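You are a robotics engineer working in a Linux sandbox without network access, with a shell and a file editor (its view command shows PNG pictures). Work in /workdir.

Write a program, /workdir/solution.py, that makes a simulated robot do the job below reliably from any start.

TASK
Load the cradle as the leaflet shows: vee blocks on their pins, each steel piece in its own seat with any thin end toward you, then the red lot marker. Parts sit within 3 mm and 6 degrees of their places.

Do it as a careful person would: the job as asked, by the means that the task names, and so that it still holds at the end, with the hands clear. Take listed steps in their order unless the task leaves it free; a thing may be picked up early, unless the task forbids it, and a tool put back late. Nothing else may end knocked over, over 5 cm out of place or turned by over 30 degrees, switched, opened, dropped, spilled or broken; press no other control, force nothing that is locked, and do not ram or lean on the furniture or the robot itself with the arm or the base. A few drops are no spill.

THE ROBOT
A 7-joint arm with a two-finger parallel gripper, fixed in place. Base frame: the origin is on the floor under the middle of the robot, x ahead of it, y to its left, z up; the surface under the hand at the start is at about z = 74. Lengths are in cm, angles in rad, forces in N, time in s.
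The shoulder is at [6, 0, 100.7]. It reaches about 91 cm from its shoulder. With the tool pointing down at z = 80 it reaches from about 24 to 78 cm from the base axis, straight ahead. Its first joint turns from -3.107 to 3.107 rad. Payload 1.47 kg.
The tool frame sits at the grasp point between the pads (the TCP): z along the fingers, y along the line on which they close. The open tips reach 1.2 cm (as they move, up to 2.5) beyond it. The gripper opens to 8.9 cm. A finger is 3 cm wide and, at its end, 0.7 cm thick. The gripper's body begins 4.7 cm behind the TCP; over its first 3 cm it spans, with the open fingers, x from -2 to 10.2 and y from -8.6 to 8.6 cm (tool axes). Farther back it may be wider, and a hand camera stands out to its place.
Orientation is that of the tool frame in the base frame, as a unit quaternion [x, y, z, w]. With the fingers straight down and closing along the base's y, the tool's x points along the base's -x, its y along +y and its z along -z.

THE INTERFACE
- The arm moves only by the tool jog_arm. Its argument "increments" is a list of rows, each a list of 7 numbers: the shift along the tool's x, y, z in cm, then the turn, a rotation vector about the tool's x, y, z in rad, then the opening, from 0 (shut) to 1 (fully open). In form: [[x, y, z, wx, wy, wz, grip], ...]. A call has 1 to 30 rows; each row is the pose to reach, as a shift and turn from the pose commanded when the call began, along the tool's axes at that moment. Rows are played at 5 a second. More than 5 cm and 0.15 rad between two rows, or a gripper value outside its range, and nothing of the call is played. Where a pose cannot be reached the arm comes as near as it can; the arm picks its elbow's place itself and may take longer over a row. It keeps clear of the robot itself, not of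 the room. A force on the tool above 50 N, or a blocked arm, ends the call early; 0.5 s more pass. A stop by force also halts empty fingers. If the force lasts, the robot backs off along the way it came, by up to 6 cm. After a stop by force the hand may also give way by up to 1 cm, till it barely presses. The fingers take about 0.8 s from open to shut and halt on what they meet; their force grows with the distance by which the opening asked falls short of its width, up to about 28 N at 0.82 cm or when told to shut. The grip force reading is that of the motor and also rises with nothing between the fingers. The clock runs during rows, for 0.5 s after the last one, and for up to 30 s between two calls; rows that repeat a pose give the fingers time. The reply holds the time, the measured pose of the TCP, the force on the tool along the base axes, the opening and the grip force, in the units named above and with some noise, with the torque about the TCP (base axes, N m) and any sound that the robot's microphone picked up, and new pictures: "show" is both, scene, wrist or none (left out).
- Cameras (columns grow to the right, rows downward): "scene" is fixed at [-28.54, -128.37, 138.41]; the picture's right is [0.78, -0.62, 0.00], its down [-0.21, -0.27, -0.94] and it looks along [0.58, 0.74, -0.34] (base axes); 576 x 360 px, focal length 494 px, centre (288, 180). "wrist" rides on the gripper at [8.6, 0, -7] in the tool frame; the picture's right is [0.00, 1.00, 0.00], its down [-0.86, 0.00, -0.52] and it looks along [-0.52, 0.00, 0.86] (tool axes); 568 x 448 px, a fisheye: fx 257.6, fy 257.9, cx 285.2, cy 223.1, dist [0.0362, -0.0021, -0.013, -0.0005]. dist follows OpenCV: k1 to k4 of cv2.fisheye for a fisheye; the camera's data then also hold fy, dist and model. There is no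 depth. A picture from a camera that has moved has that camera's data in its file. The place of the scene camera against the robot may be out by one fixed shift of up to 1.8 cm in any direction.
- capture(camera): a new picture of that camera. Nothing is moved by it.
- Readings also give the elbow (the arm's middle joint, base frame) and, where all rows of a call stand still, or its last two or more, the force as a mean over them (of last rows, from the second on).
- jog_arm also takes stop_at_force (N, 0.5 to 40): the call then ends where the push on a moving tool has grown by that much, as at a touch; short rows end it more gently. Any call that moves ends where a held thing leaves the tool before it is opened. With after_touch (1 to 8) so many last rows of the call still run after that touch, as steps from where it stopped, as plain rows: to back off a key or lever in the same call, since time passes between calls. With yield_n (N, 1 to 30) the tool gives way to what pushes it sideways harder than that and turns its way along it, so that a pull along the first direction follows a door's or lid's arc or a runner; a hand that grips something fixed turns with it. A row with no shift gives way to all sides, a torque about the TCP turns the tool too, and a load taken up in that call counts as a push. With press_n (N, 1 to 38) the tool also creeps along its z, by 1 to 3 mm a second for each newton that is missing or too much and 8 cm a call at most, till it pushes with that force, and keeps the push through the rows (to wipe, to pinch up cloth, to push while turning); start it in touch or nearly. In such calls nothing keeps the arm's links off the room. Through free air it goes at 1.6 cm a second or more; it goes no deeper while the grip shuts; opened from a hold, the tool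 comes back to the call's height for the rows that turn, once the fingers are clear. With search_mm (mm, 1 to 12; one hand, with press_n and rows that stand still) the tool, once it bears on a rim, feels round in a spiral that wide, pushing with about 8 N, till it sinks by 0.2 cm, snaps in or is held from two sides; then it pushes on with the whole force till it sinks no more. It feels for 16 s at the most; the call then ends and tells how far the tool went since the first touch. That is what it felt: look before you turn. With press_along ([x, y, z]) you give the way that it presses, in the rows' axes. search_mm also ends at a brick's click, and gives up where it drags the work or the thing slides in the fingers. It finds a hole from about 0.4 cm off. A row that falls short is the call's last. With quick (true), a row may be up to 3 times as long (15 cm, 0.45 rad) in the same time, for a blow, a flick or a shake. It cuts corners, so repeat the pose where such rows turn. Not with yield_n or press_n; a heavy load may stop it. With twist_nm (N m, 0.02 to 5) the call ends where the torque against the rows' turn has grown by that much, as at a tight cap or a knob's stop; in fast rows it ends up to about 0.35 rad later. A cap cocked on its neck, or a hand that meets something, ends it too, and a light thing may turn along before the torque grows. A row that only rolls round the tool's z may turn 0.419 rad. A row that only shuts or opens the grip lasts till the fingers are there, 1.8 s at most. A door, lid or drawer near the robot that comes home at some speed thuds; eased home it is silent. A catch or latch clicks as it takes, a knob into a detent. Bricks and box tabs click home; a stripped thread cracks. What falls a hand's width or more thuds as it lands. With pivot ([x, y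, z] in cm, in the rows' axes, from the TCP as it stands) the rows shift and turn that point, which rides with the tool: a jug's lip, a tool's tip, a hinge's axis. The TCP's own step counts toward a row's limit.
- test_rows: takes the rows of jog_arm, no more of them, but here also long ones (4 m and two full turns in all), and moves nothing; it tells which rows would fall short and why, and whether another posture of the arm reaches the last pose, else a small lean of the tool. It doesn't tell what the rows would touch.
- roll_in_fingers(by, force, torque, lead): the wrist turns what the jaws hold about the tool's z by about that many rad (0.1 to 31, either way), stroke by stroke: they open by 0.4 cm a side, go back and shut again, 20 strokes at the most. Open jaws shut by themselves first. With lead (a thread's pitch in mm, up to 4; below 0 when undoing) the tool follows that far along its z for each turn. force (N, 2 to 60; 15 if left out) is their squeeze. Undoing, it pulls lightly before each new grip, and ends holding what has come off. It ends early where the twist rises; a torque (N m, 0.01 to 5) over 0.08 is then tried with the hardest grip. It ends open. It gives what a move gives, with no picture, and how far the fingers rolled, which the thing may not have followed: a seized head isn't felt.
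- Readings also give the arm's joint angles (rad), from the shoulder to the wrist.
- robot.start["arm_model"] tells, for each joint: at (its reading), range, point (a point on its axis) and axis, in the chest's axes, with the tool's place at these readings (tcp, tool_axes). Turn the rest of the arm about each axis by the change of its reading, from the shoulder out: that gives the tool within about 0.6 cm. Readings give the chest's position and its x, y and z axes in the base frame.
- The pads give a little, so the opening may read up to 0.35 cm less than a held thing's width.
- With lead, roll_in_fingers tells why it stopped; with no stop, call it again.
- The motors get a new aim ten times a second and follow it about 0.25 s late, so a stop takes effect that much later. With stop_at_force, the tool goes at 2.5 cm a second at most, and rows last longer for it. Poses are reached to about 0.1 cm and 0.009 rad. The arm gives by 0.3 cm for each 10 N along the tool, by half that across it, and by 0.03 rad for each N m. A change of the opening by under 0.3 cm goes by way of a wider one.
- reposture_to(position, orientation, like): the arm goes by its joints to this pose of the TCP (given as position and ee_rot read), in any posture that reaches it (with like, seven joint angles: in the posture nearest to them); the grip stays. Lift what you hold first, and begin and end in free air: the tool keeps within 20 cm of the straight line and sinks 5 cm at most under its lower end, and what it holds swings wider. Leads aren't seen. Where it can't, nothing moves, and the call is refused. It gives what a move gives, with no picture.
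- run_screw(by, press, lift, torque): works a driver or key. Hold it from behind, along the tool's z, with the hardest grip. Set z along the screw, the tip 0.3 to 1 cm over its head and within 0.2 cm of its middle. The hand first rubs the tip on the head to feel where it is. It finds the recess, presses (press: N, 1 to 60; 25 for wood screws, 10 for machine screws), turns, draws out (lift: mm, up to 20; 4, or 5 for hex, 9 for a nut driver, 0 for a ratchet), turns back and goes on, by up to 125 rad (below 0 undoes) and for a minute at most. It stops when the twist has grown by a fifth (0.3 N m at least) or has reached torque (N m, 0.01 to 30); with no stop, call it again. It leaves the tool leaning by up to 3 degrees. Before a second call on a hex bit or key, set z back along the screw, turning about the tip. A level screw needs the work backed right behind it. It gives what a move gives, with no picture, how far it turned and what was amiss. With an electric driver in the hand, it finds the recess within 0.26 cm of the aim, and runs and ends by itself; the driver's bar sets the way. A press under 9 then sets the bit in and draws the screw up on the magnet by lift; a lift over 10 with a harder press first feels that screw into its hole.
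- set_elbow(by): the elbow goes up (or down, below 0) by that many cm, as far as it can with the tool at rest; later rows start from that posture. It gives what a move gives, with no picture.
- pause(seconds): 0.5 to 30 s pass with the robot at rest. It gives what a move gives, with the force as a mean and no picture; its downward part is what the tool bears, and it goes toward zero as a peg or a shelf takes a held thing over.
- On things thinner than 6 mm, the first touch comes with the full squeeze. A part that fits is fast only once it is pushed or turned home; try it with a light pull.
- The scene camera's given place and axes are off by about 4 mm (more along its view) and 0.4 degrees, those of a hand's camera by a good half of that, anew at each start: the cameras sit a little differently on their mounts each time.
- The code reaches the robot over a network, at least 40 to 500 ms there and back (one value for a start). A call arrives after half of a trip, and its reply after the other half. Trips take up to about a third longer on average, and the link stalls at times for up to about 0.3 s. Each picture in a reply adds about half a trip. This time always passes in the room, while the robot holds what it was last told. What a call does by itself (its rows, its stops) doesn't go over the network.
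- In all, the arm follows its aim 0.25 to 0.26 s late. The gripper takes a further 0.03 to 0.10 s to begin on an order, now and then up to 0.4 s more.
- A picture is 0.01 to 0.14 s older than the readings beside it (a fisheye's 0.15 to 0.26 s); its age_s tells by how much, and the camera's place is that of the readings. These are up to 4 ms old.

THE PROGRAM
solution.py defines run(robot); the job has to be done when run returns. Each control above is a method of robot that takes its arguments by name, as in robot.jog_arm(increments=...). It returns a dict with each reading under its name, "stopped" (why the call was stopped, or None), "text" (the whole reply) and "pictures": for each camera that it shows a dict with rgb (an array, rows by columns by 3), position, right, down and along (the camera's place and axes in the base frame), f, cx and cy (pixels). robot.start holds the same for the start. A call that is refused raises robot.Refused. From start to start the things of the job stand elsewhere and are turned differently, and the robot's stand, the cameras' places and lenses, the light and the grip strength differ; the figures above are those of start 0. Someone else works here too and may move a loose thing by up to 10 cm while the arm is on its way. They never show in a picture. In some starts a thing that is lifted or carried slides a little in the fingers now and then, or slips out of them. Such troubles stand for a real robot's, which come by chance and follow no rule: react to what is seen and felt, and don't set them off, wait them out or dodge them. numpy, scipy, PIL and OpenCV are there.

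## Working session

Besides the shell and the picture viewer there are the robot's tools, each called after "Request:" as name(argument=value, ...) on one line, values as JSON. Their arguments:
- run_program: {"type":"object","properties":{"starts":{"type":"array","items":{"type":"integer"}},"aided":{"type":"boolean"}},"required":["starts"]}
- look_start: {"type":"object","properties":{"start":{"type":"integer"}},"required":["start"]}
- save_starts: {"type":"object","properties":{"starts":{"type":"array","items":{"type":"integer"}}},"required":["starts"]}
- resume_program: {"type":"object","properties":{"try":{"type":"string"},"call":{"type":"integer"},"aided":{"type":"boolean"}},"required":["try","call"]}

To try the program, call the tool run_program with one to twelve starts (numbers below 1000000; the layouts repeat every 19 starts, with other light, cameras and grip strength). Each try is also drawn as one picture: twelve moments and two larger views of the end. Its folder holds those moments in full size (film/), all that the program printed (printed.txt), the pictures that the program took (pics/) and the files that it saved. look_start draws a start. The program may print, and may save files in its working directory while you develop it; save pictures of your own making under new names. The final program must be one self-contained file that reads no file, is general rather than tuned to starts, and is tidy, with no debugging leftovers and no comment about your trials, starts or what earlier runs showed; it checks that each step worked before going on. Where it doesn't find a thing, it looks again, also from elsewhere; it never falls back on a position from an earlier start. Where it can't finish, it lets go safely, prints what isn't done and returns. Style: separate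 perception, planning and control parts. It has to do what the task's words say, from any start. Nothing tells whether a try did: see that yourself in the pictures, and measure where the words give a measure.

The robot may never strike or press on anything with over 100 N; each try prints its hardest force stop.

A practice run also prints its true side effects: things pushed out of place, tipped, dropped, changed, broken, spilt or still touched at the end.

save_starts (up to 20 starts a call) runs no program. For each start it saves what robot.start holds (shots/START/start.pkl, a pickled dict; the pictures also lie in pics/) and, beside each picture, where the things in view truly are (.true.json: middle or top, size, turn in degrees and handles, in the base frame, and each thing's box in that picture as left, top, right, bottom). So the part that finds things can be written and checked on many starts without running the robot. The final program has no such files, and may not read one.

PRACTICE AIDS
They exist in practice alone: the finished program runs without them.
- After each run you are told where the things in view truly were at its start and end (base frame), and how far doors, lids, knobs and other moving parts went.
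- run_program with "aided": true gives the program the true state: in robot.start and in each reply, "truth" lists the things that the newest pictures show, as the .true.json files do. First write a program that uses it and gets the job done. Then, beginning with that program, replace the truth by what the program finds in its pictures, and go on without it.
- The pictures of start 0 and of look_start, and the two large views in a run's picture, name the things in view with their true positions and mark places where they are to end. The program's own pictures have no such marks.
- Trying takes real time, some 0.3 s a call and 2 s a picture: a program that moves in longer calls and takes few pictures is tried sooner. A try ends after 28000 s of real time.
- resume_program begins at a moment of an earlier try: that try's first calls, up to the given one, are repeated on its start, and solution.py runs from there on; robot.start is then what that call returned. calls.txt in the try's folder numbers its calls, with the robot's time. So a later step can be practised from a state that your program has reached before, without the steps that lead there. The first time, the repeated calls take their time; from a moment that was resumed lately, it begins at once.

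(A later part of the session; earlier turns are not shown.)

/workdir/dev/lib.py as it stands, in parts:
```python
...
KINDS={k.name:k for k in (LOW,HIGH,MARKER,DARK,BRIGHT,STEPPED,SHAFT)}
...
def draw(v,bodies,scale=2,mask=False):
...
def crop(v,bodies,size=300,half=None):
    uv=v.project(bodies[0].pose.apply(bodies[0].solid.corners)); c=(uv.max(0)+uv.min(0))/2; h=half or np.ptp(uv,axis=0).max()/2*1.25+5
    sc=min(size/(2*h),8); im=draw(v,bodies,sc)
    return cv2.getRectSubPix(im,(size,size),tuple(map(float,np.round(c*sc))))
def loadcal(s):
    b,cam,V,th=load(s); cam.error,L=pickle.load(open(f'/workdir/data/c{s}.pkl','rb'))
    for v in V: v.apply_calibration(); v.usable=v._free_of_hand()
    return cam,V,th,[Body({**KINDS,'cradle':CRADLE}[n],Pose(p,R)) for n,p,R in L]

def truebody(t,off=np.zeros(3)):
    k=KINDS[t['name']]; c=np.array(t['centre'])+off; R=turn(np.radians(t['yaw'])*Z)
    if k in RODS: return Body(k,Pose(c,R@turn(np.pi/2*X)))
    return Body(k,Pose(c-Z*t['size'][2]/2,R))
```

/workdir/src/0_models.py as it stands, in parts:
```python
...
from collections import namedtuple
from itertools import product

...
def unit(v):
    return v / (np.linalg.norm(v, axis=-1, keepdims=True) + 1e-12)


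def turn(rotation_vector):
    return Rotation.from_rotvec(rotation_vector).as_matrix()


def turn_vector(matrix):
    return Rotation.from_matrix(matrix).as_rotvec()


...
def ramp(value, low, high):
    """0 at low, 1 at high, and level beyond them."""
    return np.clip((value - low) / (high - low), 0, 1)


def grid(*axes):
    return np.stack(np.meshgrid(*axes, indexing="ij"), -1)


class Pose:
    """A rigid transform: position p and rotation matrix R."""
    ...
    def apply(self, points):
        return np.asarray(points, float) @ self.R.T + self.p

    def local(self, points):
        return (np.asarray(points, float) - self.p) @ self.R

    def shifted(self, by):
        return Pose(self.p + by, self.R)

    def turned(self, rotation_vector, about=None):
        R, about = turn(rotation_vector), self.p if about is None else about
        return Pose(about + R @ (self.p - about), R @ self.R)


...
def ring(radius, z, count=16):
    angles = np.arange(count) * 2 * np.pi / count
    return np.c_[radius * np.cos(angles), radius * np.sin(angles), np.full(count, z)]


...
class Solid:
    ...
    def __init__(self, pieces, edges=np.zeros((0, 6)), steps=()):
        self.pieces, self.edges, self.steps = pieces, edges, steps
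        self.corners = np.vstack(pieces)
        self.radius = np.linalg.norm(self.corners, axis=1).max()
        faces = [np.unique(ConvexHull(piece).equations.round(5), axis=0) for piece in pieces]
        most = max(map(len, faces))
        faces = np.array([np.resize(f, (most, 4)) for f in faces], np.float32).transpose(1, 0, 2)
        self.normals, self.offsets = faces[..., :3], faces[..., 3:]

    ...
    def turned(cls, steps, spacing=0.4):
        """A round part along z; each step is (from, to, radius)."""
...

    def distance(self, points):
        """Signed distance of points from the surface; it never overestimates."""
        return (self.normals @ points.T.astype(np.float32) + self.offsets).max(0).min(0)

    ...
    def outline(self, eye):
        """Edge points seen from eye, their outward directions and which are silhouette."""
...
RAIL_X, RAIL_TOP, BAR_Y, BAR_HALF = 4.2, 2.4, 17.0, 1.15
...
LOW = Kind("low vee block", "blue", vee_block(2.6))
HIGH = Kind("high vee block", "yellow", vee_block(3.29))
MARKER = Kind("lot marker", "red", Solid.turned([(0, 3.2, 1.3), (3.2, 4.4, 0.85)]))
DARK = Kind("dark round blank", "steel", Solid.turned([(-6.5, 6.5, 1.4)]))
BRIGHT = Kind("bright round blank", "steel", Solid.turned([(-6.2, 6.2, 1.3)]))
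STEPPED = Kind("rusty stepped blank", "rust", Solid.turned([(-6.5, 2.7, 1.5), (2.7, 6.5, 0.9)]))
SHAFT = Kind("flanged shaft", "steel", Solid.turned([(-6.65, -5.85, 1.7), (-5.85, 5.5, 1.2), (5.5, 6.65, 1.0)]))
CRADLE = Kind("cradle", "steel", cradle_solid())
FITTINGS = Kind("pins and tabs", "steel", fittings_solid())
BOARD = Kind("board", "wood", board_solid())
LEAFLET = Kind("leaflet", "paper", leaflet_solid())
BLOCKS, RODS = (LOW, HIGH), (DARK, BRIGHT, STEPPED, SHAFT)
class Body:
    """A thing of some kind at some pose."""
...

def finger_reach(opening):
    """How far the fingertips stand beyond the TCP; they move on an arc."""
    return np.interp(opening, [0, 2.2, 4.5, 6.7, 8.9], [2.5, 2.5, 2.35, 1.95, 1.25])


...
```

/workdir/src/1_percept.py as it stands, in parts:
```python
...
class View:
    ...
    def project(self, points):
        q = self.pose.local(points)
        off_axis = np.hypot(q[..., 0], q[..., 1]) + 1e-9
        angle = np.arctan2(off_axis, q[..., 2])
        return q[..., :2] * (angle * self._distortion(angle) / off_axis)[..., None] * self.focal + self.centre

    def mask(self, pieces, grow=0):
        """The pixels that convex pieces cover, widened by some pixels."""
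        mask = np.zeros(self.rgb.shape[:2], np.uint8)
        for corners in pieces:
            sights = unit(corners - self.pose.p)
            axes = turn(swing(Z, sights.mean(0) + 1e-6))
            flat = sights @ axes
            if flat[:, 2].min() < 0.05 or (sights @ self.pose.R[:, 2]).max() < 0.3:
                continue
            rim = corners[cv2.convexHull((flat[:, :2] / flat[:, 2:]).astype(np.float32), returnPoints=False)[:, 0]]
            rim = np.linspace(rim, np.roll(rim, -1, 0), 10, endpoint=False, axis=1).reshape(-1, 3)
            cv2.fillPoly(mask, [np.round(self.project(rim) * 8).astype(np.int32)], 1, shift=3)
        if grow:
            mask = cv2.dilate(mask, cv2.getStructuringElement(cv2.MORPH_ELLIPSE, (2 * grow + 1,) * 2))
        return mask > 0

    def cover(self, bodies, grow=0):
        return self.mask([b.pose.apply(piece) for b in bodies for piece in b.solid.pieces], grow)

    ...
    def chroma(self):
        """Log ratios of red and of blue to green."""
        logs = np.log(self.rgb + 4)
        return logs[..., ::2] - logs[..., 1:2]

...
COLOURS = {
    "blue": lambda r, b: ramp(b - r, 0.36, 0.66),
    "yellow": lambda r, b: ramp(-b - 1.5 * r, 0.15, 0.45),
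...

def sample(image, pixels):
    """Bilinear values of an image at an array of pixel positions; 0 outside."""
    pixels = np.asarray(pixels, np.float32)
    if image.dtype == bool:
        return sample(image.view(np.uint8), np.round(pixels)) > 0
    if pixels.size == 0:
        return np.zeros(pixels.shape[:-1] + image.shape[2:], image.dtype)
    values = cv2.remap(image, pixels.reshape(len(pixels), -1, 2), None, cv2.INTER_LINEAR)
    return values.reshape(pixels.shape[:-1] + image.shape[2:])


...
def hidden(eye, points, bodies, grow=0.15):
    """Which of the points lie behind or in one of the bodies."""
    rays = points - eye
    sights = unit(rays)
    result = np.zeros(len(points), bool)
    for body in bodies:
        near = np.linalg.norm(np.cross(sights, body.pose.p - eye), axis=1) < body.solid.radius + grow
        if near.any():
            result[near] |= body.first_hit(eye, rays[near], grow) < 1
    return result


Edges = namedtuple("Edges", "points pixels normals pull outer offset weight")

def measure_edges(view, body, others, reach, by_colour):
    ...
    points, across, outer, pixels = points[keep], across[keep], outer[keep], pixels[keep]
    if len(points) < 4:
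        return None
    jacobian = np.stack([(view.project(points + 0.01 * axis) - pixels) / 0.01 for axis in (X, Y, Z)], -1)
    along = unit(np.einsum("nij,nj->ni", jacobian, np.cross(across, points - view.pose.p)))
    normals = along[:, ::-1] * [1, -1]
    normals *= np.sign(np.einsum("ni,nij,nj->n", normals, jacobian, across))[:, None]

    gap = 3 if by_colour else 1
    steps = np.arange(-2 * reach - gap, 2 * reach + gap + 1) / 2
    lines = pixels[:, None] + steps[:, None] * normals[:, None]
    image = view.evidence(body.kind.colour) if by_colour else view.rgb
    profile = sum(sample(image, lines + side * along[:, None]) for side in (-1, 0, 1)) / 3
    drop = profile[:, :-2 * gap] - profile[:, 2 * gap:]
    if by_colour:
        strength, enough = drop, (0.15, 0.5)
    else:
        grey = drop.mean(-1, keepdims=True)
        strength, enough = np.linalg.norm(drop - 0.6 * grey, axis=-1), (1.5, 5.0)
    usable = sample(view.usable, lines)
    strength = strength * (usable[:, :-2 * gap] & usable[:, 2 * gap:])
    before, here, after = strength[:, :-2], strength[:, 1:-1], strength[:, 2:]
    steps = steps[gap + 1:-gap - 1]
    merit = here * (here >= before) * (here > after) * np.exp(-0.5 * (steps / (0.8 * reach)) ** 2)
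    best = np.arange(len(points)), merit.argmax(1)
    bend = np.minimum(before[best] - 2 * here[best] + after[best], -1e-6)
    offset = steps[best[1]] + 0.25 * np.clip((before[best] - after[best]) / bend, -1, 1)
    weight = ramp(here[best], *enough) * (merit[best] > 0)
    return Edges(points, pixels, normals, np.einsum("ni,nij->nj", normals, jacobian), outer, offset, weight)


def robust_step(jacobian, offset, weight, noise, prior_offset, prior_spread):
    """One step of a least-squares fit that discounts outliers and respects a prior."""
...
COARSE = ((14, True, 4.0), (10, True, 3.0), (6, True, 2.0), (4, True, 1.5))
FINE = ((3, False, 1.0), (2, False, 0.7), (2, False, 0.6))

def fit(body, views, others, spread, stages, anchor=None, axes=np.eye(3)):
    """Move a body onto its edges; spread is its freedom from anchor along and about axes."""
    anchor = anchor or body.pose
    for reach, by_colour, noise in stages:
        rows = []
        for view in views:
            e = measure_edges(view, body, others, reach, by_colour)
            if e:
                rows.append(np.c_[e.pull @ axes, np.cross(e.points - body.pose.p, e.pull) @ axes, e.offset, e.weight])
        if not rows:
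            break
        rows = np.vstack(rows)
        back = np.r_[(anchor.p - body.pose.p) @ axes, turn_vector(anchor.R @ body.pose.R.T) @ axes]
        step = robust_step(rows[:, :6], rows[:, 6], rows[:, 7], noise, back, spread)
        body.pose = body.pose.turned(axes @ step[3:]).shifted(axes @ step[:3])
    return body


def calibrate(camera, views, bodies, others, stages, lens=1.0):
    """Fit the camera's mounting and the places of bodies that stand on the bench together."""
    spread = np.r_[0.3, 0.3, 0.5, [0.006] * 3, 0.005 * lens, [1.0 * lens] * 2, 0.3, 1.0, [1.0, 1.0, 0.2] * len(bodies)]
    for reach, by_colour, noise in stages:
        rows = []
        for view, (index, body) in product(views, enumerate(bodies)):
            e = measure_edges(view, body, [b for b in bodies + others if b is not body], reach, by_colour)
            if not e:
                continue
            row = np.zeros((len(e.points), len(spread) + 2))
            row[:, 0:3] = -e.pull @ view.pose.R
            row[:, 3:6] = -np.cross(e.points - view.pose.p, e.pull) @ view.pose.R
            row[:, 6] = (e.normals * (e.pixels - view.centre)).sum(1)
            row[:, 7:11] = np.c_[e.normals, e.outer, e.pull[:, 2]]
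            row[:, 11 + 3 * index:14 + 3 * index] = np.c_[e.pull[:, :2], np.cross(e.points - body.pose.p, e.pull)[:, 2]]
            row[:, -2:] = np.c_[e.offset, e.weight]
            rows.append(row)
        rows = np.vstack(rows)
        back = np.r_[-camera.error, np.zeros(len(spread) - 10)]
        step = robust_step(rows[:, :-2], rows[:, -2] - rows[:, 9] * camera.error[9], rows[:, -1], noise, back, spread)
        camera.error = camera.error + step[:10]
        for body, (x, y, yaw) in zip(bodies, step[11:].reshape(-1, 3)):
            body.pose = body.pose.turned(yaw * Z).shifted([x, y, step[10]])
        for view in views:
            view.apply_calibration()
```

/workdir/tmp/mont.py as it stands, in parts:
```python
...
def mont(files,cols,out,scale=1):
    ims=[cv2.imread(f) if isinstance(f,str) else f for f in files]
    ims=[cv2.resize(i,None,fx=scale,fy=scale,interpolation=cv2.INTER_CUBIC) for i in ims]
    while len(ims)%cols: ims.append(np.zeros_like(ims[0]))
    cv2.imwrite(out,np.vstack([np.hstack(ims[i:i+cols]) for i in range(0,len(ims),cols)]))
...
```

View /workdir/tmp/m1.png

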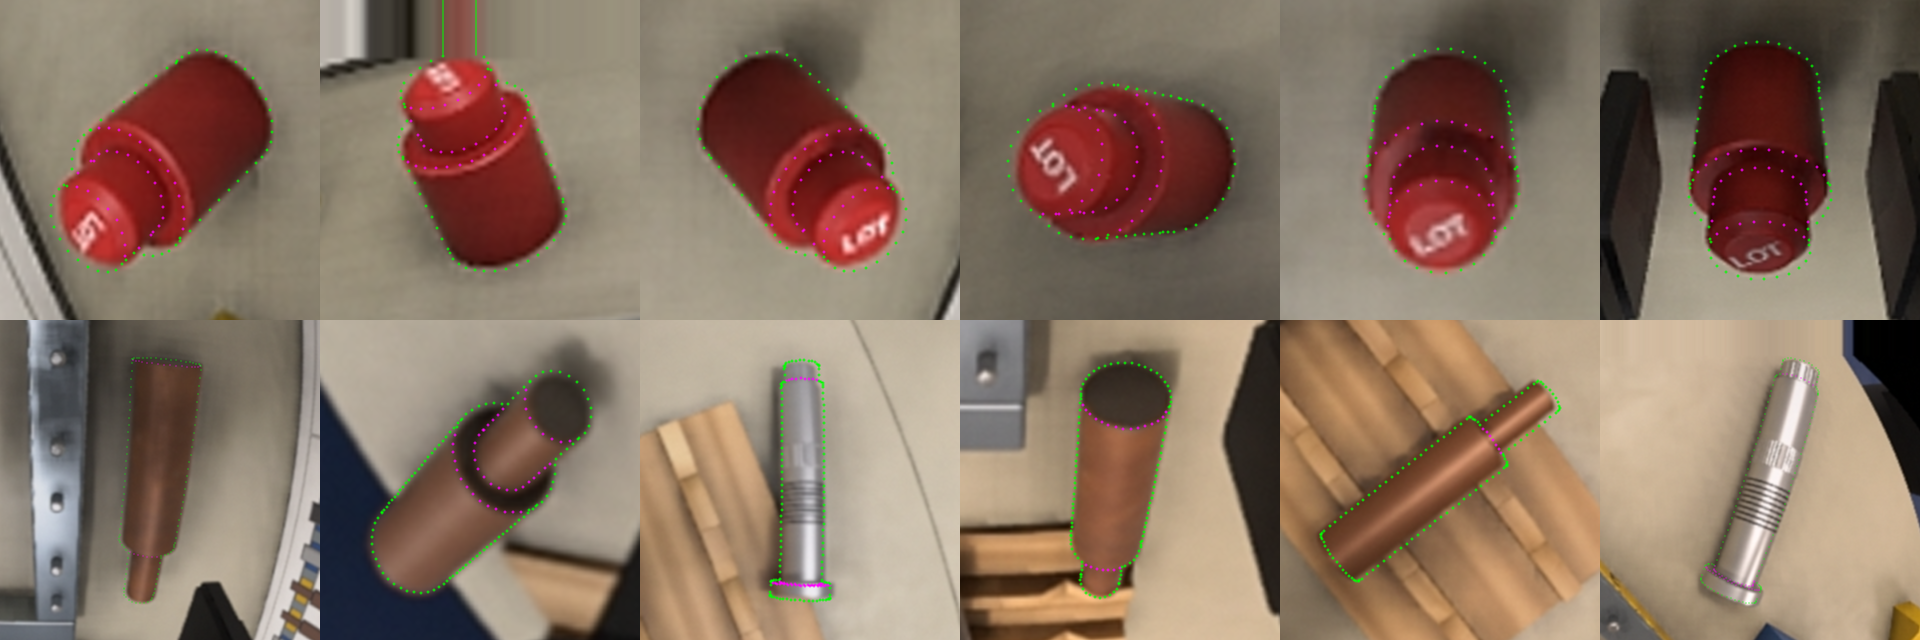

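```bash
cd /workdir && python - <<'E'
p='src/0_models.py'; s=open(p).read()
s=s.replace("[(0, 3.2, 1.3), (3.2, 4.4, 0.85)]","[(0, 3.0, 1.3), (3.0, 4.25, 0.85)]")
s=s.replace('''    def distance(self, points):
        return self.solid.distance(self.pose.local(points))
''','''    @property
    def middle(self):
        return self.pose.apply(self.solid.middle)

    @property
    def corners(self):
        return self.pose.apply(self.solid.corners)

    def distance(self, points):
        return self.solid.distance(self.pose.local(points))
''')
s=s.replace('''        self.radius = np.linalg.norm(self.corners, axis=1).max()
''','''        self.middle = (self.corners.min(0) + self.corners.max(0)) / 2
        self.radius = np.linalg.norm(self.corners - self.middle, axis=1).max()
''')
s=s.replace('''def finger_reach(''','''def resting(kind, R, spot):
    """A body turned by R that rests on a level surface with its middle over spot."""
    offsets = (kind.solid.corners - kind.solid.middle) @ R.T
    return Body(kind, Pose(spot - offsets[:, 2].min() * Z - R @ kind.solid.middle, R))


def finger_reach(''')
open(p,'w').write(s)

p='src/1_percept.py'; s=open(p).read()
s=s.replace("ramp(b - r, 0.36, 0.66),","ramp(b - r, 0.36, 0.66) * ramp(-r - 0.45 * b, 0.0, 0.06),")
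s=s.replace("np.cross(sights, body.pose.p - eye)","np.cross(sights, body.middle - eye)")
a=s.index('Edges = namedtuple'); b=s.index("    gap = 3 if by_colour")
s=s[:a]+'''Trace = namedtuple("Trace", "points pixels normals pull outer")


def trace(view, body, others, by_colour):
    """Where a body's visible edges should lie in a picture; by_colour keeps those that bound its colour.

    pull is how many pixels an edge moves outward for each cm of shift in the base frame.
    """
    eye = body.pose.local(view.pose.p)
    if not sample(view.usable, view.project(body.corners)).any() and body.solid.radius < 10:
        return None
    points, across, outer = body.solid.outline(eye)
    end_face = (across[:, 2] * (eye[2] - points[:, 2]) > 0.5) & (body.kind in RODS)
    points, across = body.pose.apply(points), across @ body.pose.R.T
    pixels = view.project(points)
    keep = sample(view.usable, pixels) & (outer & ~end_face | (not by_colour))
    keep[keep] = ~hidden(view.pose.p, points[keep], others)
    points, across, outer, pixels = points[keep], across[keep], outer[keep], pixels[keep]
    if len(points) < 4:
        return None
    jacobian = np.stack([(view.project(points + 0.01 * axis) - pixels) / 0.01 for axis in (X, Y, Z)], -1)
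    normals = unit(np.einsum("nij,nj->ni", jacobian, np.cross(across, points - view.pose.p)))[:, ::-1] * [1, -1]
    normals *= np.sign(np.einsum("ni,nij,nj->n", normals, jacobian, across))[:, None]
    return Trace(points, pixels, normals, np.einsum("ni,nij->nj", normals, jacobian), outer)


def measure_edges(view, edges, reach, colour=None):
    """How many pixels farther out than traced the picture's edges lie, and how sure each is."""
    pixels, normals, along = edges.pixels, edges.normals, edges.normals[:, ::-1] * [1, -1]
'''+s[b:]
s=s.replace("gap = 3 if by_colour else 1","gap = 3 if colour else 1")
s=s.replace("image = view.evidence(body.kind.colour) if by_colour else view.rgb","image = view.evidence(colour) if colour else view.rgb")
s=s.replace("    if by_colour:\n        strength","    if colour:\n        strength")
s=s.replace("best = np.arange(len(points)), merit","best = np.arange(len(pixels)), merit")
s=s.replace('''    weight = ramp(here[best], *enough) * (merit[best] > 0)
    return Edges(points, pixels, normals, np.einsum("ni,nij->nj", normals, jacobian), outer, offset, weight)
''','''    return offset, ramp(here[best], *enough) * (merit[best] > 0)
''')
a=s.index('def fit('); b=s.index("def calibrate(")
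s=s[:a]+'''def fit(body, views, others, spread, stages, anchor=None, axes=np.eye(3)):
    """The body moved onto its edges; spread is its freedom from anchor along and about axes."""
    anchor = anchor or body
    for reach, by_colour, noise in stages:
        rows = []
        for view in views:
            e = trace(view, body, others, by_colour)
            if e:
                offset, weight = measure_edges(view, e, reach, by_colour and body.kind.colour)
                offset -= e.outer * view.camera.error[9]
                rows.append(np.c_[e.pull @ axes, np.cross(e.points - body.middle, e.pull) @ axes, offset, weight])
        if not rows:
            break
        rows = np.vstack(rows)
        back = np.r_[(anchor.middle - body.middle) @ axes, turn_vector(anchor.pose.R @ body.pose.R.T) @ axes]
        step = robust_step(rows[:, :6], rows[:, 6], rows[:, 7], noise, back, spread)
        body = Body(body.kind, body.pose.turned(axes @ step[3:], body.middle).shifted(axes @ step[:3]))
    return body


'''+s[b:]
s=s.replace('''            e = measure_edges(view, body, [b for b in bodies + others if b is not body], reach, by_colour)
''','''            e = trace(view, body, [b for b in bodies + others if b is not body], by_colour)
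''')
s=s.replace("row[:, -2:] = np.c_[e.offset, e.weight]","row[:, -2:] = np.transpose(measure_edges(view, e, reach, by_colour and body.kind.colour))")
open(p,'w').write(s)
E
cat > src/2_detect.py <<'E'
def agreement(body, views, others):
    """From 0 to 1: how well the pictures bear out a body's colour and its edges."""
    colours, edges = [], []
    for view in views:
        e = trace(view, body, others, True)
        if e:
            inside, outside = (sample(view.evidence(body.kind.colour), e.pixels + s * e.normals) for s in (-2.5, 2.5))
            colours.append(inside * (1 - outside))
            offset, weight = measure_edges(view, trace(view, body, others, False), 4)
            edges.append(weight * np.exp(-0.5 * offset ** 2))
    if sum(map(len, colours)) < 12:
        return 0.0
    return float(np.sqrt(np.concatenate(colours).mean() * np.concatenate(edges).mean()))


# =============================================================================
# Perception: finding the things
# =============================================================================


class TopView:
    """Several views laid over each other on a level raster, with known bodies left out."""

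    def __init__(self, views, frame, xs, ys, cell, known=()):
        self.frame, self.cell = frame, cell
        self.points = frame.apply(grid(np.arange(*xs, cell), np.arange(*ys, cell), [0])[:, :, 0])
        self.layers = []
        for view in views:
            pixels, sights = view.project(self.points), view.pose.p - self.points
            weight = sights[..., 2] ** 2 / np.linalg.norm(sights, axis=-1) ** 4
            self.layers.append((view, pixels, weight * sample(view.usable & ~view.cover(known, 2), pixels)))

    def evidence(self, colour):
        total = sum(weight * sample(view.evidence(colour), pixels) for view, pixels, weight in self.layers)
        return (total / (sum(weight for _, _, weight in self.layers) + 1e-6)).astype(np.float32)

    def matches(self, colour, shape, size, yaws, count=1):
        """Best (score, pose) at which the colour fills a shape, given by signed distance, but not its surround."""
        image, best = self.evidence(colour), []
        ticks = np.arange(-int(size / self.cell), int(size / self.cell) + 1) * self.cell
        scores = []
        for yaw in yaws:
            u, v, _ = np.moveaxis(grid(ticks, ticks, [0])[:, :, 0] @ turn(yaw * Z), -1, 0)
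            inside, around = shape(u, v) < 0, np.abs(shape(u, v) - 1.5) < 0.8
            kernel = inside / inside.sum() - around / around.sum()
            scores.append(cv2.filter2D(image, -1, kernel, borderType=cv2.BORDER_REPLICATE))
        score, index = np.max(scores, 0), np.argmax(scores, 0)
        for _ in range(count):
            at = np.unravel_index(score.argmax(), score.shape)
            best.append((float(score[at]), Pose(self.points[at], self.frame.R @ turn(yaws[index[at]] * Z))))
            u, v, _ = np.moveaxis(best[-1][1].local(self.points), -1, 0)
            score[shape(u, v) < 1.0] = -1
        return best


def rectangle(half_length, half_width):
    return lambda u, v: np.maximum(np.abs(u) - half_length, np.abs(v) - half_width)


HALF_TURN = np.radians(np.arange(-90, 90, 3))
ON_BENCH = (2, 2, 0.01, 1e-4, 1e-4, 0.5)
ANYHOW = (2, 2, 2, 0.5, 0.5, 0.5)


def find_cradle(views, bench_height):
    """The cradle, or None: a steel ring with its x pointing away from the robot."""
    top = TopView(views, Pose([0, 0, bench_height + 2]), (10, 110), (-80, 80), 0.4)
    score, pose = top.matches("steel", lambda u, v: np.abs(rectangle(RAIL_X, BAR_Y)(u, v)) - 1.2, 23, HALF_TURN)[0]
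    if pose.R[:, 0] @ pose.p < 0:
        pose = pose.turned(np.pi * Z)
    return fit(Body(CRADLE, pose.shifted(-2 * Z)), views, [], ON_BENCH, COARSE[2:]) if score > 0.45 else None


def find_leaflet(views, cradle):
    top = TopView(views, cradle.pose, (6, 45), (-50, 50), 0.5, [cradle])
    score, pose = top.matches("paper", lambda u, v: np.where(u < 5, np.maximum(-u, np.abs(v) - 21), 9), 25,
                              HALF_TURN[15:-15])[0]
    return fit(Body(LEAFLET, pose), views, [], ON_BENCH, COARSE[1:] + FINE) if score > 0.25 else None


def find_board(views, cradle, known):
    top = TopView(views, cradle.pose.shifted(0.6 * Z), *BENCH_AREA, 0.5, known)
    score, pose = top.matches("wood", rectangle(15.7, 7.2), 21, HALF_TURN)[0]
    return fit(Body(BOARD, pose.shifted(-0.6 * Z)), views, known, ON_BENCH, COARSE[1:] + FINE) if score > 0.35 else None


BENCH_AREA = (-30, 46), (-62, 58)
SURE, LIKELY = 0.72, 0.5


def best_views(views, point, count=4):
    """The nearest views that show a point."""
    showing = [v for v in views if sample(v.usable, v.project(point + ring(1.5, 0, 6))).mean() > 0.4]
    return sorted(showing, key=lambda v: np.linalg.norm(v.pose.p - point))[:count]


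def best_fit(guesses, views, others, spread, keep):
    """(agreement, body) of the best of some guesses; the most promising are fitted in full."""
    rough = [fit(guess, views, others, spread, COARSE[1:3]) for guess in guesses]
    if len(rough) > keep:
        rough = sorted(rough, key=lambda body: -agreement(body, views, others))[:keep]
    fitted = [fit(body, views, others, spread, COARSE[2:] + FINE) for body in rough]
    return max(((agreement(body, views, others), body) for body in fitted), key=lambda pair: pair[0])


def explain_small_part(kind, hint, views, others):
    """A block or the marker near a pose on the bench: upright if that fits, else fallen over or leaning."""
    yaws = [turn(yaw * Z) @ hint.R for yaw in np.radians(np.arange(0, 360, 45))]
    is_block = kind in BLOCKS
    results = [best_fit([resting(kind, R, hint.p) for R in yaws[:4 if is_block else 1]], views, others, ON_BENCH, 2)]
    if results[0][0] < SURE:
        for side in (np.pi / 2 * X, np.pi * X, np.pi / 2 * Y)[:3 if is_block else 2]:
            score, body = best_fit([resting(kind, R @ turn(side), hint.p) for R in yaws], views, others, ON_BENCH, 3)
            results.append((score - 0.03, body))
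    if max(score for score, _ in results) < SURE and len(views) > 1:
        score, body = best_fit([body for _, body in results], views, others, ANYHOW, 4)
        results.append((score - 0.08, body))
    return max(results, key=lambda pair: pair[0])


def shade(body, views):
    """A rod's brightness against the bench's, and how strongly it changes along the rod."""
    levels, changes = [], []
    for view in views:
        eye = body.pose.local(view.pose.p)
        angles = np.arctan2(eye[1], eye[0]) + np.linspace(-0.7, 0.7, 7)
        points = 1.2 * np.c_[np.cos(angles), np.sin(angles), 0 * angles][:, None] + np.arange(-4, 4, 0.1)[:, None] * Z
        pixels = view.project(body.pose.apply(points))
        logs = np.log(sample(view.rgb, pixels)[..., 1] + 4)
        bench = view.rgb[view.usable & (view.evidence("bench") > 0.5), 1]
        levels.append(logs[sample(view.usable, pixels)] - np.log(np.median(np.r_[bench, 128]) + 4))
    return np.percentile(np.concatenate(levels), 70)


def explain_rod(kind, hint, views, others):
    """A steel piece near a pose on the bench, whichever way round fits better."""
    sides = (1, -1)[:len(kind.solid.steps)]
    guesses = [Body(kind, Pose(hint.p + 1.8 * Z, hint.R @ turn(side * np.pi / 2 * Y))) for side in sides]
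    return best_fit(guesses, views, others, (2, 2, 0.7, 0.2, 0.2, 0.3), 2)


E
cat > dev/t11.py <<'E'
from lib import *
ims=[]
for s in map(int,sys.argv[1:]):
    cam,V,th,B=loadcal(s); t0=time.time()
    c=find_cradle(V[:1],74); cr=B[0]
    lf=find_leaflet(V[:7],cr); known=[cr,Body(FITTINGS,cr.pose),lf]; bd=find_board(V[:7],cr,known)
    print('##',s,(c.pose.p-cr.pose.p).round(1),cr.pose.local(lf.pose.p).round(1),round(agreement(lf,V[:7],[]),2),round(agreement(bd,V[:7],[]),2),round(time.time()-t0,1))
    found=[]
    for kinds,n in (((LOW,),8),((HIGH,),2),((MARKER,),1),((STEPPED,),2),((DARK,BRIGHT,SHAFT),3)):
        top=TopView(V[:7],cr.pose.shifted(1.7*Z),*BENCH_AREA,0.3,known+found); rod=kinds[0] in RODS
        M=top.matches(kinds[0].colour,rectangle(6,1.1) if rod else rectangle(1.8,1),9 if rod else 5,HALF_TURN[::2 if rod else 5],n+1)
        out=f'{kinds[0].colour} tmpl min {M[n-1][0]:.2f} next {M[n][0]:.2f}:'
        for i,(sc,P) in enumerate(M):
            vs=best_views(V[:7],P.p)
            if i==n and sc<.2: continue
            R=[(explain_rod if rod else explain_small_part)(k,P.shifted(-1.7*Z),vs,known+found) for k in kinds]
            a,b=max(R,key=lambda r:r[0]); t=min(th,key=lambda t:np.linalg.norm(b.middle-t['centre']))
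            e=np.linalg.norm(b.middle-t['centre']-[0,0,.1])
            out+=' |'+('X' if i==n else '')+'/'.join(f'{r[0]:.2f}'[1:] for r in R)+(f' e{e:.1f}' if e>.3 else '')+(f' {t["name"][0]} {shade(b,vs):.1f}' if len(kinds)>1 else '')
            if i<n: found.append(b)
        print(out,end='  ' if not rod else '\n')
    ims+=[draw(V[i],[lf,bd]+found,.85) for i in (0,5)]
mont(ims,4,f'../tmp/m{1+int(sys.argv[1])%2}.png')
E
cd dev; export OMP_NUM_THREADS=1 OPENBLAS_NUM_THREADS=1; time (python t11.py 0 4 5 6 > ../tmp/a.txt 2>&1 & python t11.py 7 3 11 12 > ../tmp/b.txt 2>&1; wait); cat ../tmp/a.txt ../tmp/b.txt
```

```text
## 0 [ 0.2  0.2 -0.1] [17.6 -4.1  0. ] 0.85 0.81 0.6
blue tmpl min 0.90 next 0.38: |.83 |.86 |.80 |.78 |.81 |.77 |.81 |.87 |X.15 e3.1  yellow tmpl min 0.95 next 0.67: |.83 |.86 |X.34 e21.6  red tmpl min 0.78 next 0.21: |.83 |X.69 e1.1  rust tmpl min 0.94 next 0.38: |.85 |.86 |X.10 e7.2
steel tmpl min 0.78 next 0.64: |.59/.76/.52 b 0.1 |.52/.52/.40 d -0.8 |.55/.53/.66 f -0.1 |X.45/.51/.38 e13.6 l -1.2
## 4 [ 0.3 -0.1 -0.1] [19.3 -2.2  0. ] 0.75 0.71 0.6
blue tmpl min 0.91 next 0.37: |.82 |.78 |.81 |.84 |.86 |.79 |.85 |.80 |X.44 e0.7  yellow tmpl min 0.92 next 0.69: |.80 |.88 |X.35 e26.0  red tmpl min 0.77 next 0.24: |.84 |X.17 e1.5  rust tmpl min 0.89 next 0.36: |.82 |.81 |X.10 e7.9
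steel tmpl min 0.83 next 0.64: |.59/.62/.45 e0.4 d -0.9 |.56/.62/.68 f 0.2 |.42/.51/.42 e0.5 b 0.2 |X.09/.05/.07 e30.7 r -0.2
## 5 [-0.1  0.2 -0.1] [16.8  0.1  0. ] 0.79 0.93 0.6
blue tmpl min 0.90 next 0.38: |.86 |.86 |.84 |.87 |.85 |.87 |.89 |.88 |X.40 e1.2  yellow tmpl min 0.92 next 0.70: |.87 |.85 |X.35 e24.4  red tmpl min 0.94 next 0.27: |.86 |X.74 e0.5  rust tmpl min 0.94 next 0.37: |.87 |.84 |X.10 e6.4
steel tmpl min 0.90 next 0.64: |.52/.73/.49 b 0.1 |.53/.62/.72 f -0.1 |.60/.62/.45 e0.5 d -0.8 |X.47/.46/.36 e14.7 l -0.1
## 6 [ 0.2 -0.3 -0.1] [11.4  4.3  0. ] 0.84 0.81 0.6
blue tmpl min 0.93 next 0.41: |.77 |.78 |.84 |.81 |.80 |.79 |.75 |.77 |X.16 e2.6  yellow tmpl min 0.90 next 0.76: |.81 |.85 |X.38 e21.8  red tmpl min 0.77 next 0.25: |.81 |X.38 e1.5  rust tmpl min 0.91 next 0.40: |.80 |.84 |X.09 e7.4
steel tmpl min 0.78 next 0.68: |.52/.59/.54 b 0.3 |.46/.54/.42 e0.4 d -0.9 |.48/.48/.59 f 0.2 |X.63/.61/.43 e31.8 l -0.4
## 7 [ 0.2  0.1 -0.1] [14.6  1.6  0. ] 0.79 0.72 0.7
blue tmpl min 0.90 next 0.38: |.80 |.84 |.77 |.80 |.87 |.81 |.84 |.82 |X.54 e1.1  yellow tmpl min 0.95 next 0.70: |.82 |.85 |X.40 e26.2  red tmpl min 0.70 next 0.22: |.79 |X.31  rust tmpl min 0.83 next 0.34: |.82 |.80 |X.13 e7.3
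steel tmpl min 0.61 next 0.59: |.59/.59/.46 d -0.4 |.88/.89/.86 e31.0 l -0.3 |.06/.07/.07 e32.0 l -0.2 |X.39/.39/.39 e23.3 r -0.2
## 3 [-0.2 -0.1 -0.1] [19.3  3.9  0. ] 0.84 0.85 0.6
blue tmpl min 0.93 next 0.33: |.76 |.83 |.83 |.79 |.81 |.83 |.82 |.81 |X.16 e2.4  yellow tmpl min 0.90 next 0.67: |.88 |.88 |X.35 e28.4  red tmpl min 0.77 next 0.28: |.87 |X.34 e0.8  rust tmpl min 0.89 next 0.36: |.82 |.87 |X.11 e7.2
steel tmpl min 0.84 next 0.71: |.44/.67/.48 b 0.1 |.50/.59/.69 f 0.2 |.82/.80/.57 e35.4 r -0.0 |X.39/.47/.42 d -0.8
## 11 [ 0.2  0.1 -0. ] [19.5 -1.9  0. ] 0.9 0.79 0.6
blue tmpl min 0.90 next 0.43: |.81 |.85 |.80 |.82 |.83 |.82 |.86 |.87 |X.26 e1.9  yellow tmpl min 0.96 next 0.71: |.85 |.84 |X.35 e26.3  red tmpl min 0.91 next 0.19: |.83  rust tmpl min 0.93 next 0.38: |.80 |.79 e0.3 |X.26 e7.3
steel tmpl min 0.71 next 0.64: |.48/.45/.64 f 0.0 |.49/.57/.45 b 0.1 |.38/.40/.35 e0.7 d -0.9 |X.41/.54/.40 e9.4 h -1.4
## 12 [ 0.2  0.  -0.1] [19.1 -0.5  0. ] 0.87 0.92 0.6
blue tmpl min 0.92 next 0.46: |.84 |.84 |.83 |.82 |.79 |.82 |.88 |.88 |X.48 e0.4  yellow tmpl min 0.90 next 0.67: |.87 |.89 |X.33 e23.6  red tmpl min 0.90 next 0.20: |.85 |X.59 e0.6  rust tmpl min 0.92 next 0.38: |.85 |.88 |X.23 e6.1
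steel tmpl min 0.81 next 0.63: |.72/.72/.54 d -0.7 |.58/.72/.52 b -0.0 |.45/.49/.65 f 0.0 |X.15/.15/.13 e9.9 b -1.5
real	0m22.301s
user	0m43.079s
sys	0m0.411s
```

```bash
cd /workdir/dev; cat > t12.py <<'E'
from lib import *
ims=[]
for s in map(int,sys.argv[1:]):
    cam,V,th,B=loadcal(s); cr=B[0]
    for t in th:
        if KINDS.get(t['name']) in (DARK,BRIGHT,SHAFT):
            b=truebody(t); vs=best_views(V[:7],b.pose.p)
            a,f=explain_rod(b.kind,Pose([*t['centre'][:2],74],turn(np.radians(t['yaw']+90)*Z)),vs,[cr])
            print(s,t['name'],round(a,2),f.pose.p-t['centre'],t['size'])
            v=vs[0]; ims.append(crop(v,[f],320)); o=v.picture['rgb']
            v.picture['rgb']=(np.dstack([v.evidence('steel')]*3)*255).astype(np.uint8); ims.append(crop(v,[f],320)); v.picture['rgb']=o
mont(ims,6,'../tmp/m1.png')
E
python t12.py 3 4 6 7 11
```

```text
3 dark round blank 0.39 [0.151 0.186 0.09 ] [2.8, 13.0, 2.8]
3 bright round blank 0.67 [0.128 0.181 0.23 ] [2.6, 12.4, 2.6]
3 flanged shaft 0.69 [0.064 0.116 0.238] [3.4, 13.3, 3.4]
4 dark round blank 0.58 [-0.005  0.009  0.15 ] [2.8, 13.0, 2.8]
4 bright round blank 0.56 [0.167 0.013 0.17 ] [2.6, 12.4, 2.6]
4 flanged shaft 0.68 [ 0.051 -0.019  0.052] [3.4, 13.3, 3.4]
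6 dark round blank 0.46 [-0.058 -0.119  0.142] [2.8, 13.0, 2.8]
6 bright round blank 0.59 [-0.057  0.01   0.337] [2.6, 12.4, 2.6]
6 flanged shaft 0.59 [-0.048  0.02   0.238] [3.4, 13.3, 3.4]
7 dark round blank 0.59 [-0.08   0.054  0.088] [2.8, 13.0, 2.8]
7 bright round blank 0.59 [-0.02   0.071  0.111] [2.6, 12.4, 2.6]
7 flanged shaft 0.39 [0.918 0.652 1.609] [3.4, 13.3, 3.4]
11 dark round blank 0.37 [ 0.354  0.112 -0.687] [2.8, 13.0, 2.8]
11 bright round blank 0.57 [-0.026 -0.124 -0.023] [2.6, 12.4, 2.6]
11 flanged shaft 0.64 [ 0.004 -0.071  0.062] [3.4, 13.3, 3.4]
```

View /workdir/tmp/m1.png

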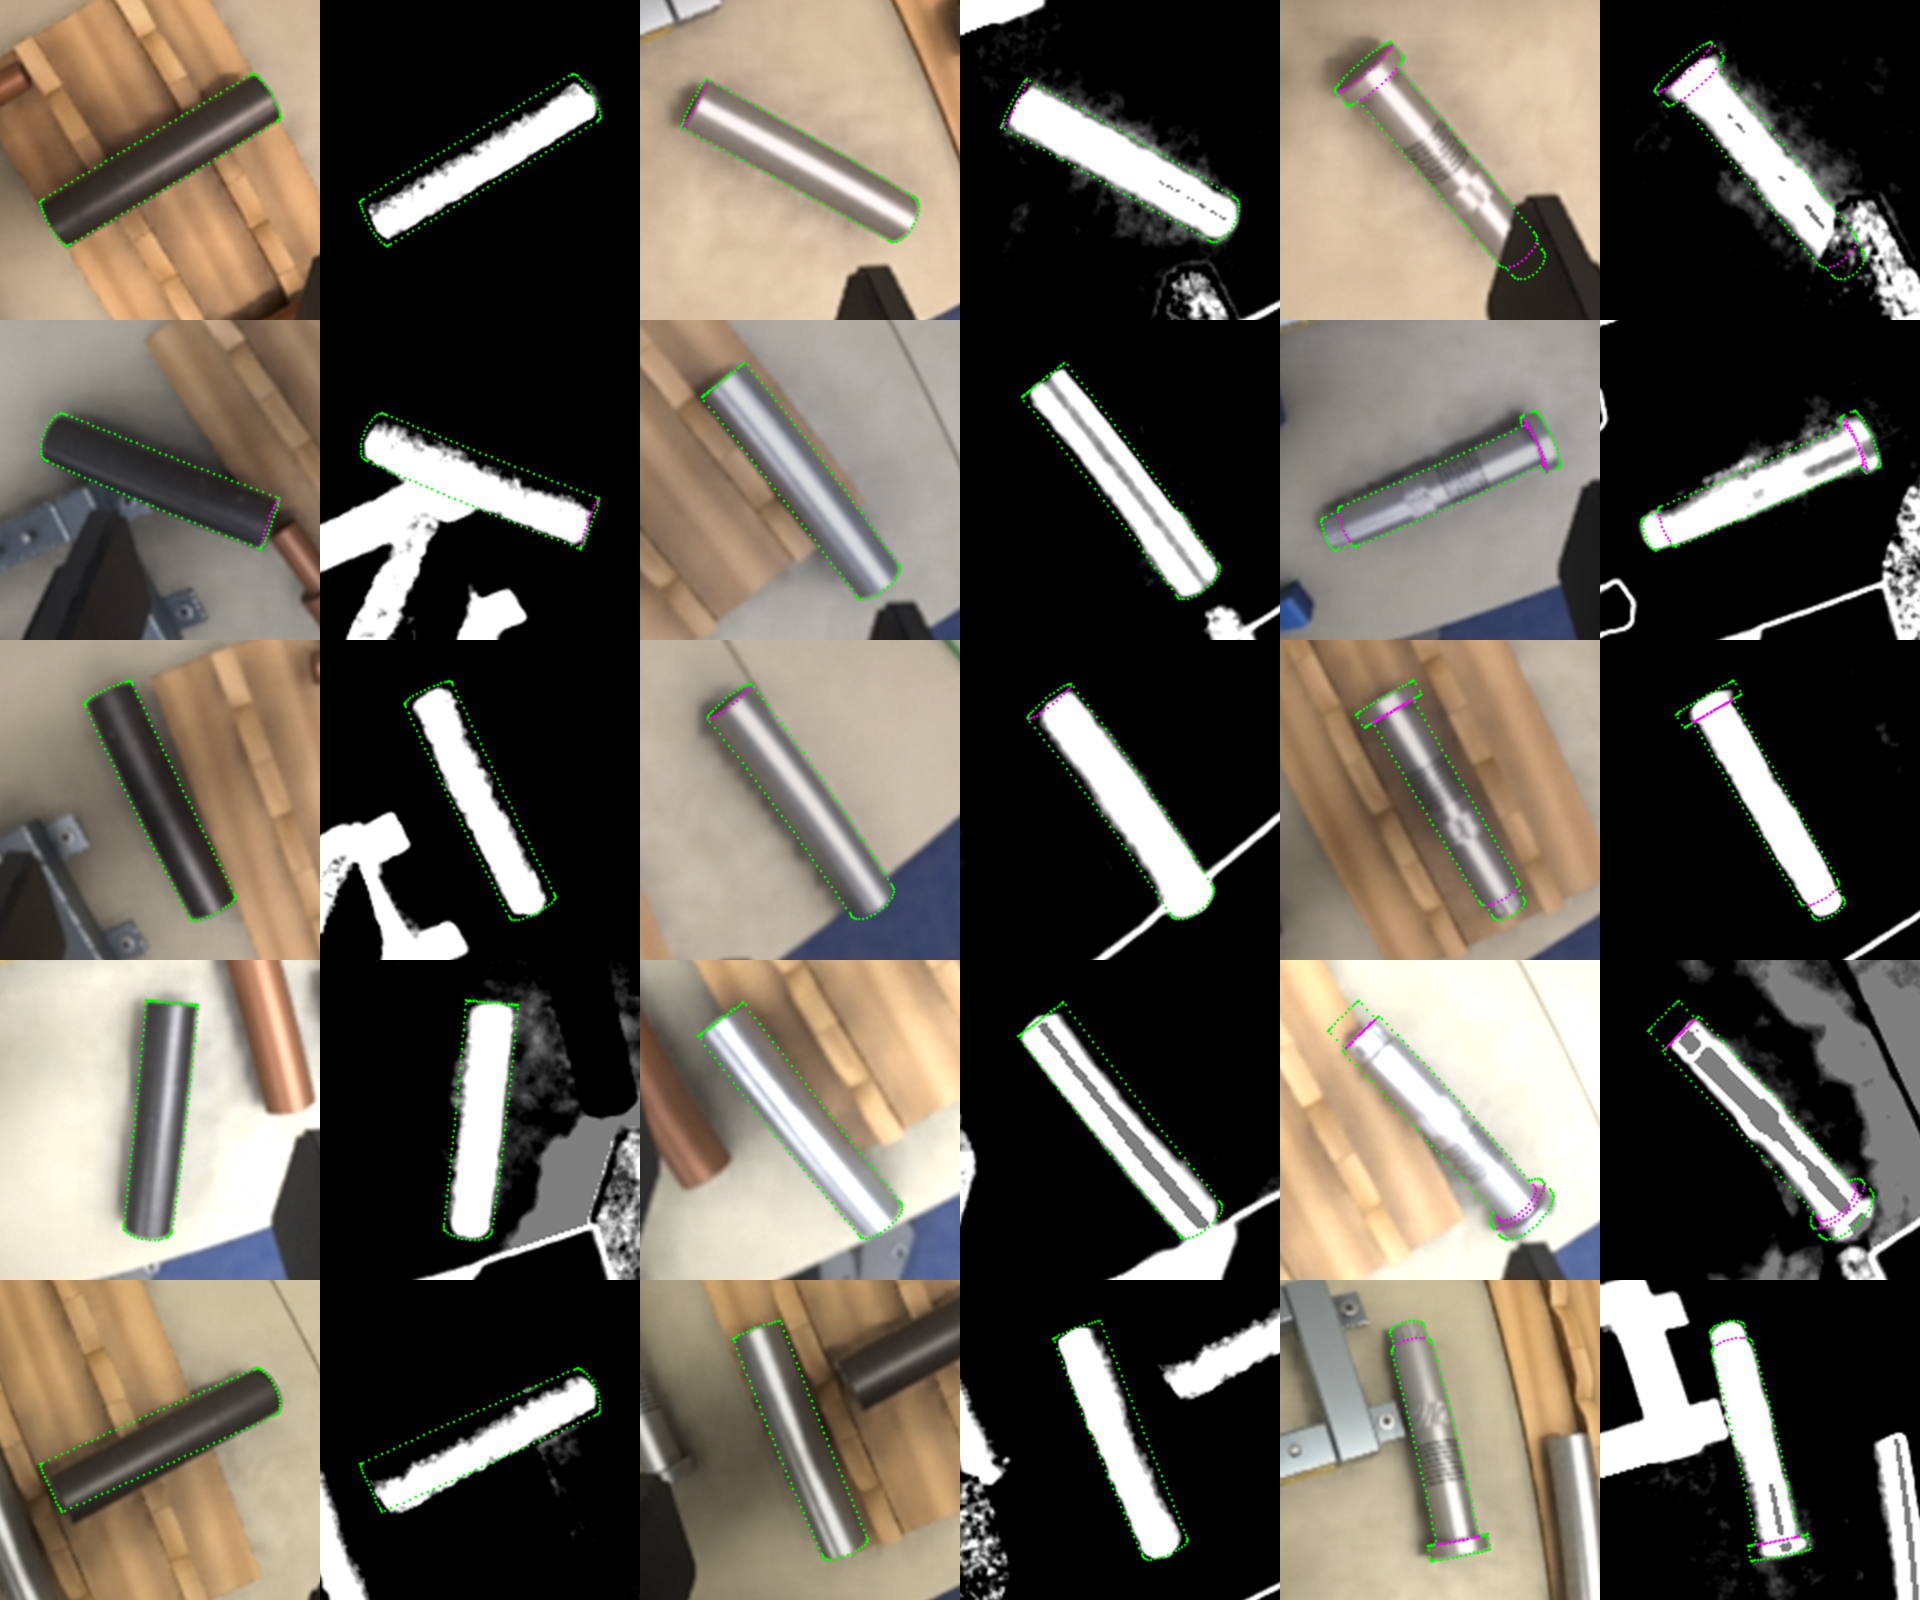

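```bash
cd /workdir && python - <<'E'
p='src/1_percept.py'; s=open(p).read()
a=s.index('    def evidence(self'); b=s.index("def sample(")
s=s[:a]+'''    @cached_property
    def shades(self):
        """Redness, blueness and lightness of each pixel, all counted from the bench's."""
        red, blue = np.moveaxis(self.chroma() - self.camera.bench_tint, -1, 0)
        light = np.log(self.rgb[..., 1] + 4)
        bench = self.usable & (np.hypot(1.5 * red, blue) < 0.07)
        return red, blue, light - np.median(light[bench if bench.sum() > 2000 else self.usable])

    def evidence(self, colour):
        """For each pixel, from 0 to 1: is it of this material?"""
        if colour not in self._evidence:
            red, blue, light = self.shades
            value = COLOURS[colour](red, blue, light).astype(np.float32)
            if colour == "steel":  # wide glare on the bench and the fringes of blue things look like steel
                glare = cv2.morphologyEx(np.uint8(self.rgb.max(-1) > 248), cv2.MORPH_OPEN, disc(8))
                value *= cv2.dilate(glare | np.uint8(blue - red > 0.58), disc(2)) == 0
            self._evidence[colour] = value
        return self._evidence[colour]


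COLOURS = {
    "blue": lambda r, b, light: ramp(b - r, 0.36, 0.66) * ramp(-r - 0.45 * b, 0.0, 0.06),
    "yellow": lambda r, b, light: ramp(-b - 1.5 * r, 0.15, 0.45),
    "red": lambda r, b, light: ramp(r + b, 0.25, 0.45) * ramp(r, 0.25, 0.45),
    "rust": lambda r, b, light: ramp(r + 0.6 * b, 0.1, 0.17) * ramp(r, 0.1, 0.2) * ramp(r + b, 0.42, 0.3),
    "wood": lambda r, b, light: ramp(r - b, 0.1, 0.22) * ramp(r + 0.6 * b, 0.17, 0.1) * ramp(-b - 1.5 * r, 0.4, 0.2),
    "steel": lambda r, b, light: ramp(b, 0.035, 0.09) * ramp(b - r, 0.6, 0.4) * ramp(r, 0.2, 0.1),
    "dark": lambda r, b, light: ramp(light - 0.8 * ramp(b, 0.04, 0.09), -0.5, -0.8) * ramp(abs(r - b + 0.1), 0.4, 0.3),
    "paper": lambda r, b, light: ramp(np.hypot(1.5 * r, b), 0.05, 0.09),
    "bench": lambda r, b, light: ramp(np.hypot(1.5 * r, b), 0.09, 0.05) * ramp(light, -0.8, -0.5),
}


def disc(radius):
    return cv2.getStructuringElement(cv2.MORPH_ELLIPSE, (2 * radius + 1,) * 2)


'''+s[b:]
s=s.replace('''        if grow:
            mask = cv2.dilate(mask, cv2.getStructuringElement(cv2.MORPH_ELLIPSE, (2 * grow + 1,) * 2))
        return mask > 0''','''        return cv2.dilate(mask, disc(grow)) > 0''')
s=s.replace('''    points, across = body.pose.apply(points), across @ body.pose.R.T
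    pixels = view.project(points)
''','''    if by_colour and body.kind in (BRIGHT, SHAFT):  # the flanks of polished steel mirror the bench
        points = points * [0.82, 0.82, 1] + 0.25 * body.pose.R[2]
    points, across = body.pose.apply(points), across @ body.pose.R.T
    pixels = view.project(points)
''')
open(p,'w').write(s)
p='src/0_models.py'; s=open(p).read()
s=s.replace("from itertools import","from functools import cached_property\nfrom itertools import")
s=s.replace('"dark round blank", "steel"','"dark round blank", "dark"')
open(p,'w').write(s)
p='src/2_detect.py'; s=open(p).read()
a=s.index('def shade('); b=s.index("def explain_rod")
s=s[:a]+s[b:]
s=s.replace('''    if sum(map(len, colours)) < 12:
        return 0.0''','''    if sum(map(len, colours)) < 6 * min(body.solid.radius, 10):
        return 0.0''')
s=s.replace('''    def matches(self, colour, shape, size, yaws, count=1):''','''    def over_bench(self):
        """The cells within the outline of the bench's colour."""
        bench = cv2.morphologyEx(np.uint8(self.evidence("bench") > 0.5), cv2.MORPH_OPEN, disc(int(2 / self.cell)))
        if bench.any():
            cv2.fillConvexPoly(bench, cv2.convexHull(cv2.findNonZero(bench)), 1)
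        return bench > 0

    def matches(self, colour, shape, size, yaws, count=1):''')
open(p,'w').write(s)
E
cd dev; sed -i "s/v.evidence('steel')/v.evidence(b.kind.colour)/; s/,t\['size'\])/,[round(explain_rod(k,Pose([*t['centre'][:2],74],turn(np.radians(t['yaw']+90)*Z)),vs,[cr])[0],2) for k in (DARK,BRIGHT,SHAFT)],round(agreement(fit(Body(f.kind,f.pose@Pose(R=turn(np.pi*X))),vs,[cr],ANYHOW,COARSE[2:]+FINE),vs,[cr]),2))/" t12.py; python t12.py 3 4 6 7 11
```

```text
3 dark round blank 0.89 [0.129 0.163 0.153] [0.89, 0.76, 0.5] 0.89
3 bright round blank 0.79 [0.128 0.182 0.231] [0.53, 0.79, 0.54] 0.79
3 flanged shaft 0.77 [0.065 0.117 0.237] [0.51, 0.68, 0.77] 0.56
4 dark round blank 0.35 [ 0.053 -0.019 -0.197] [0.35, 0.68, 0.45] 0.67
4 bright round blank 0.7 [0.17  0.089 0.3  ] [0.43, 0.7, 0.53] 0.7
4 flanged shaft 0.68 [ 0.116 -0.024  0.231] [0.59, 0.63, 0.68] 0.56
6 dark round blank 0.7 [-0.057 -0.118  0.15 ] [0.7, 0.71, 0.5] 0.7
6 bright round blank 0.67 [-0.058  0.007  0.335] [0.53, 0.67, 0.59] 0.67
6 flanged shaft 0.66 [-0.047  0.02   0.247] [0.44, 0.54, 0.66] 0.56
7 dark round blank 0.71 [-0.08   0.055  0.089] [0.71, 0.71, 0.53] 0.71
7 bright round blank 0.77 [-0.02   0.072  0.11 ] [0.48, 0.77, 0.59] 0.77
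7 flanged shaft 0.56 [-0.056  0.087  0.16 ] [0.46, 0.5, 0.56] 0.47
11 dark round blank 0.73 [-0.045  0.131 -0.62 ] [0.73, 0.55, 0.49] 0.74
11 bright round blank 0.7 [-0.027 -0.124 -0.022] [0.51, 0.7, 0.57] 0.7
11 flanged shaft 0.71 [ 0.006 -0.071  0.065] [0.54, 0.57, 0.71] 0.54
```

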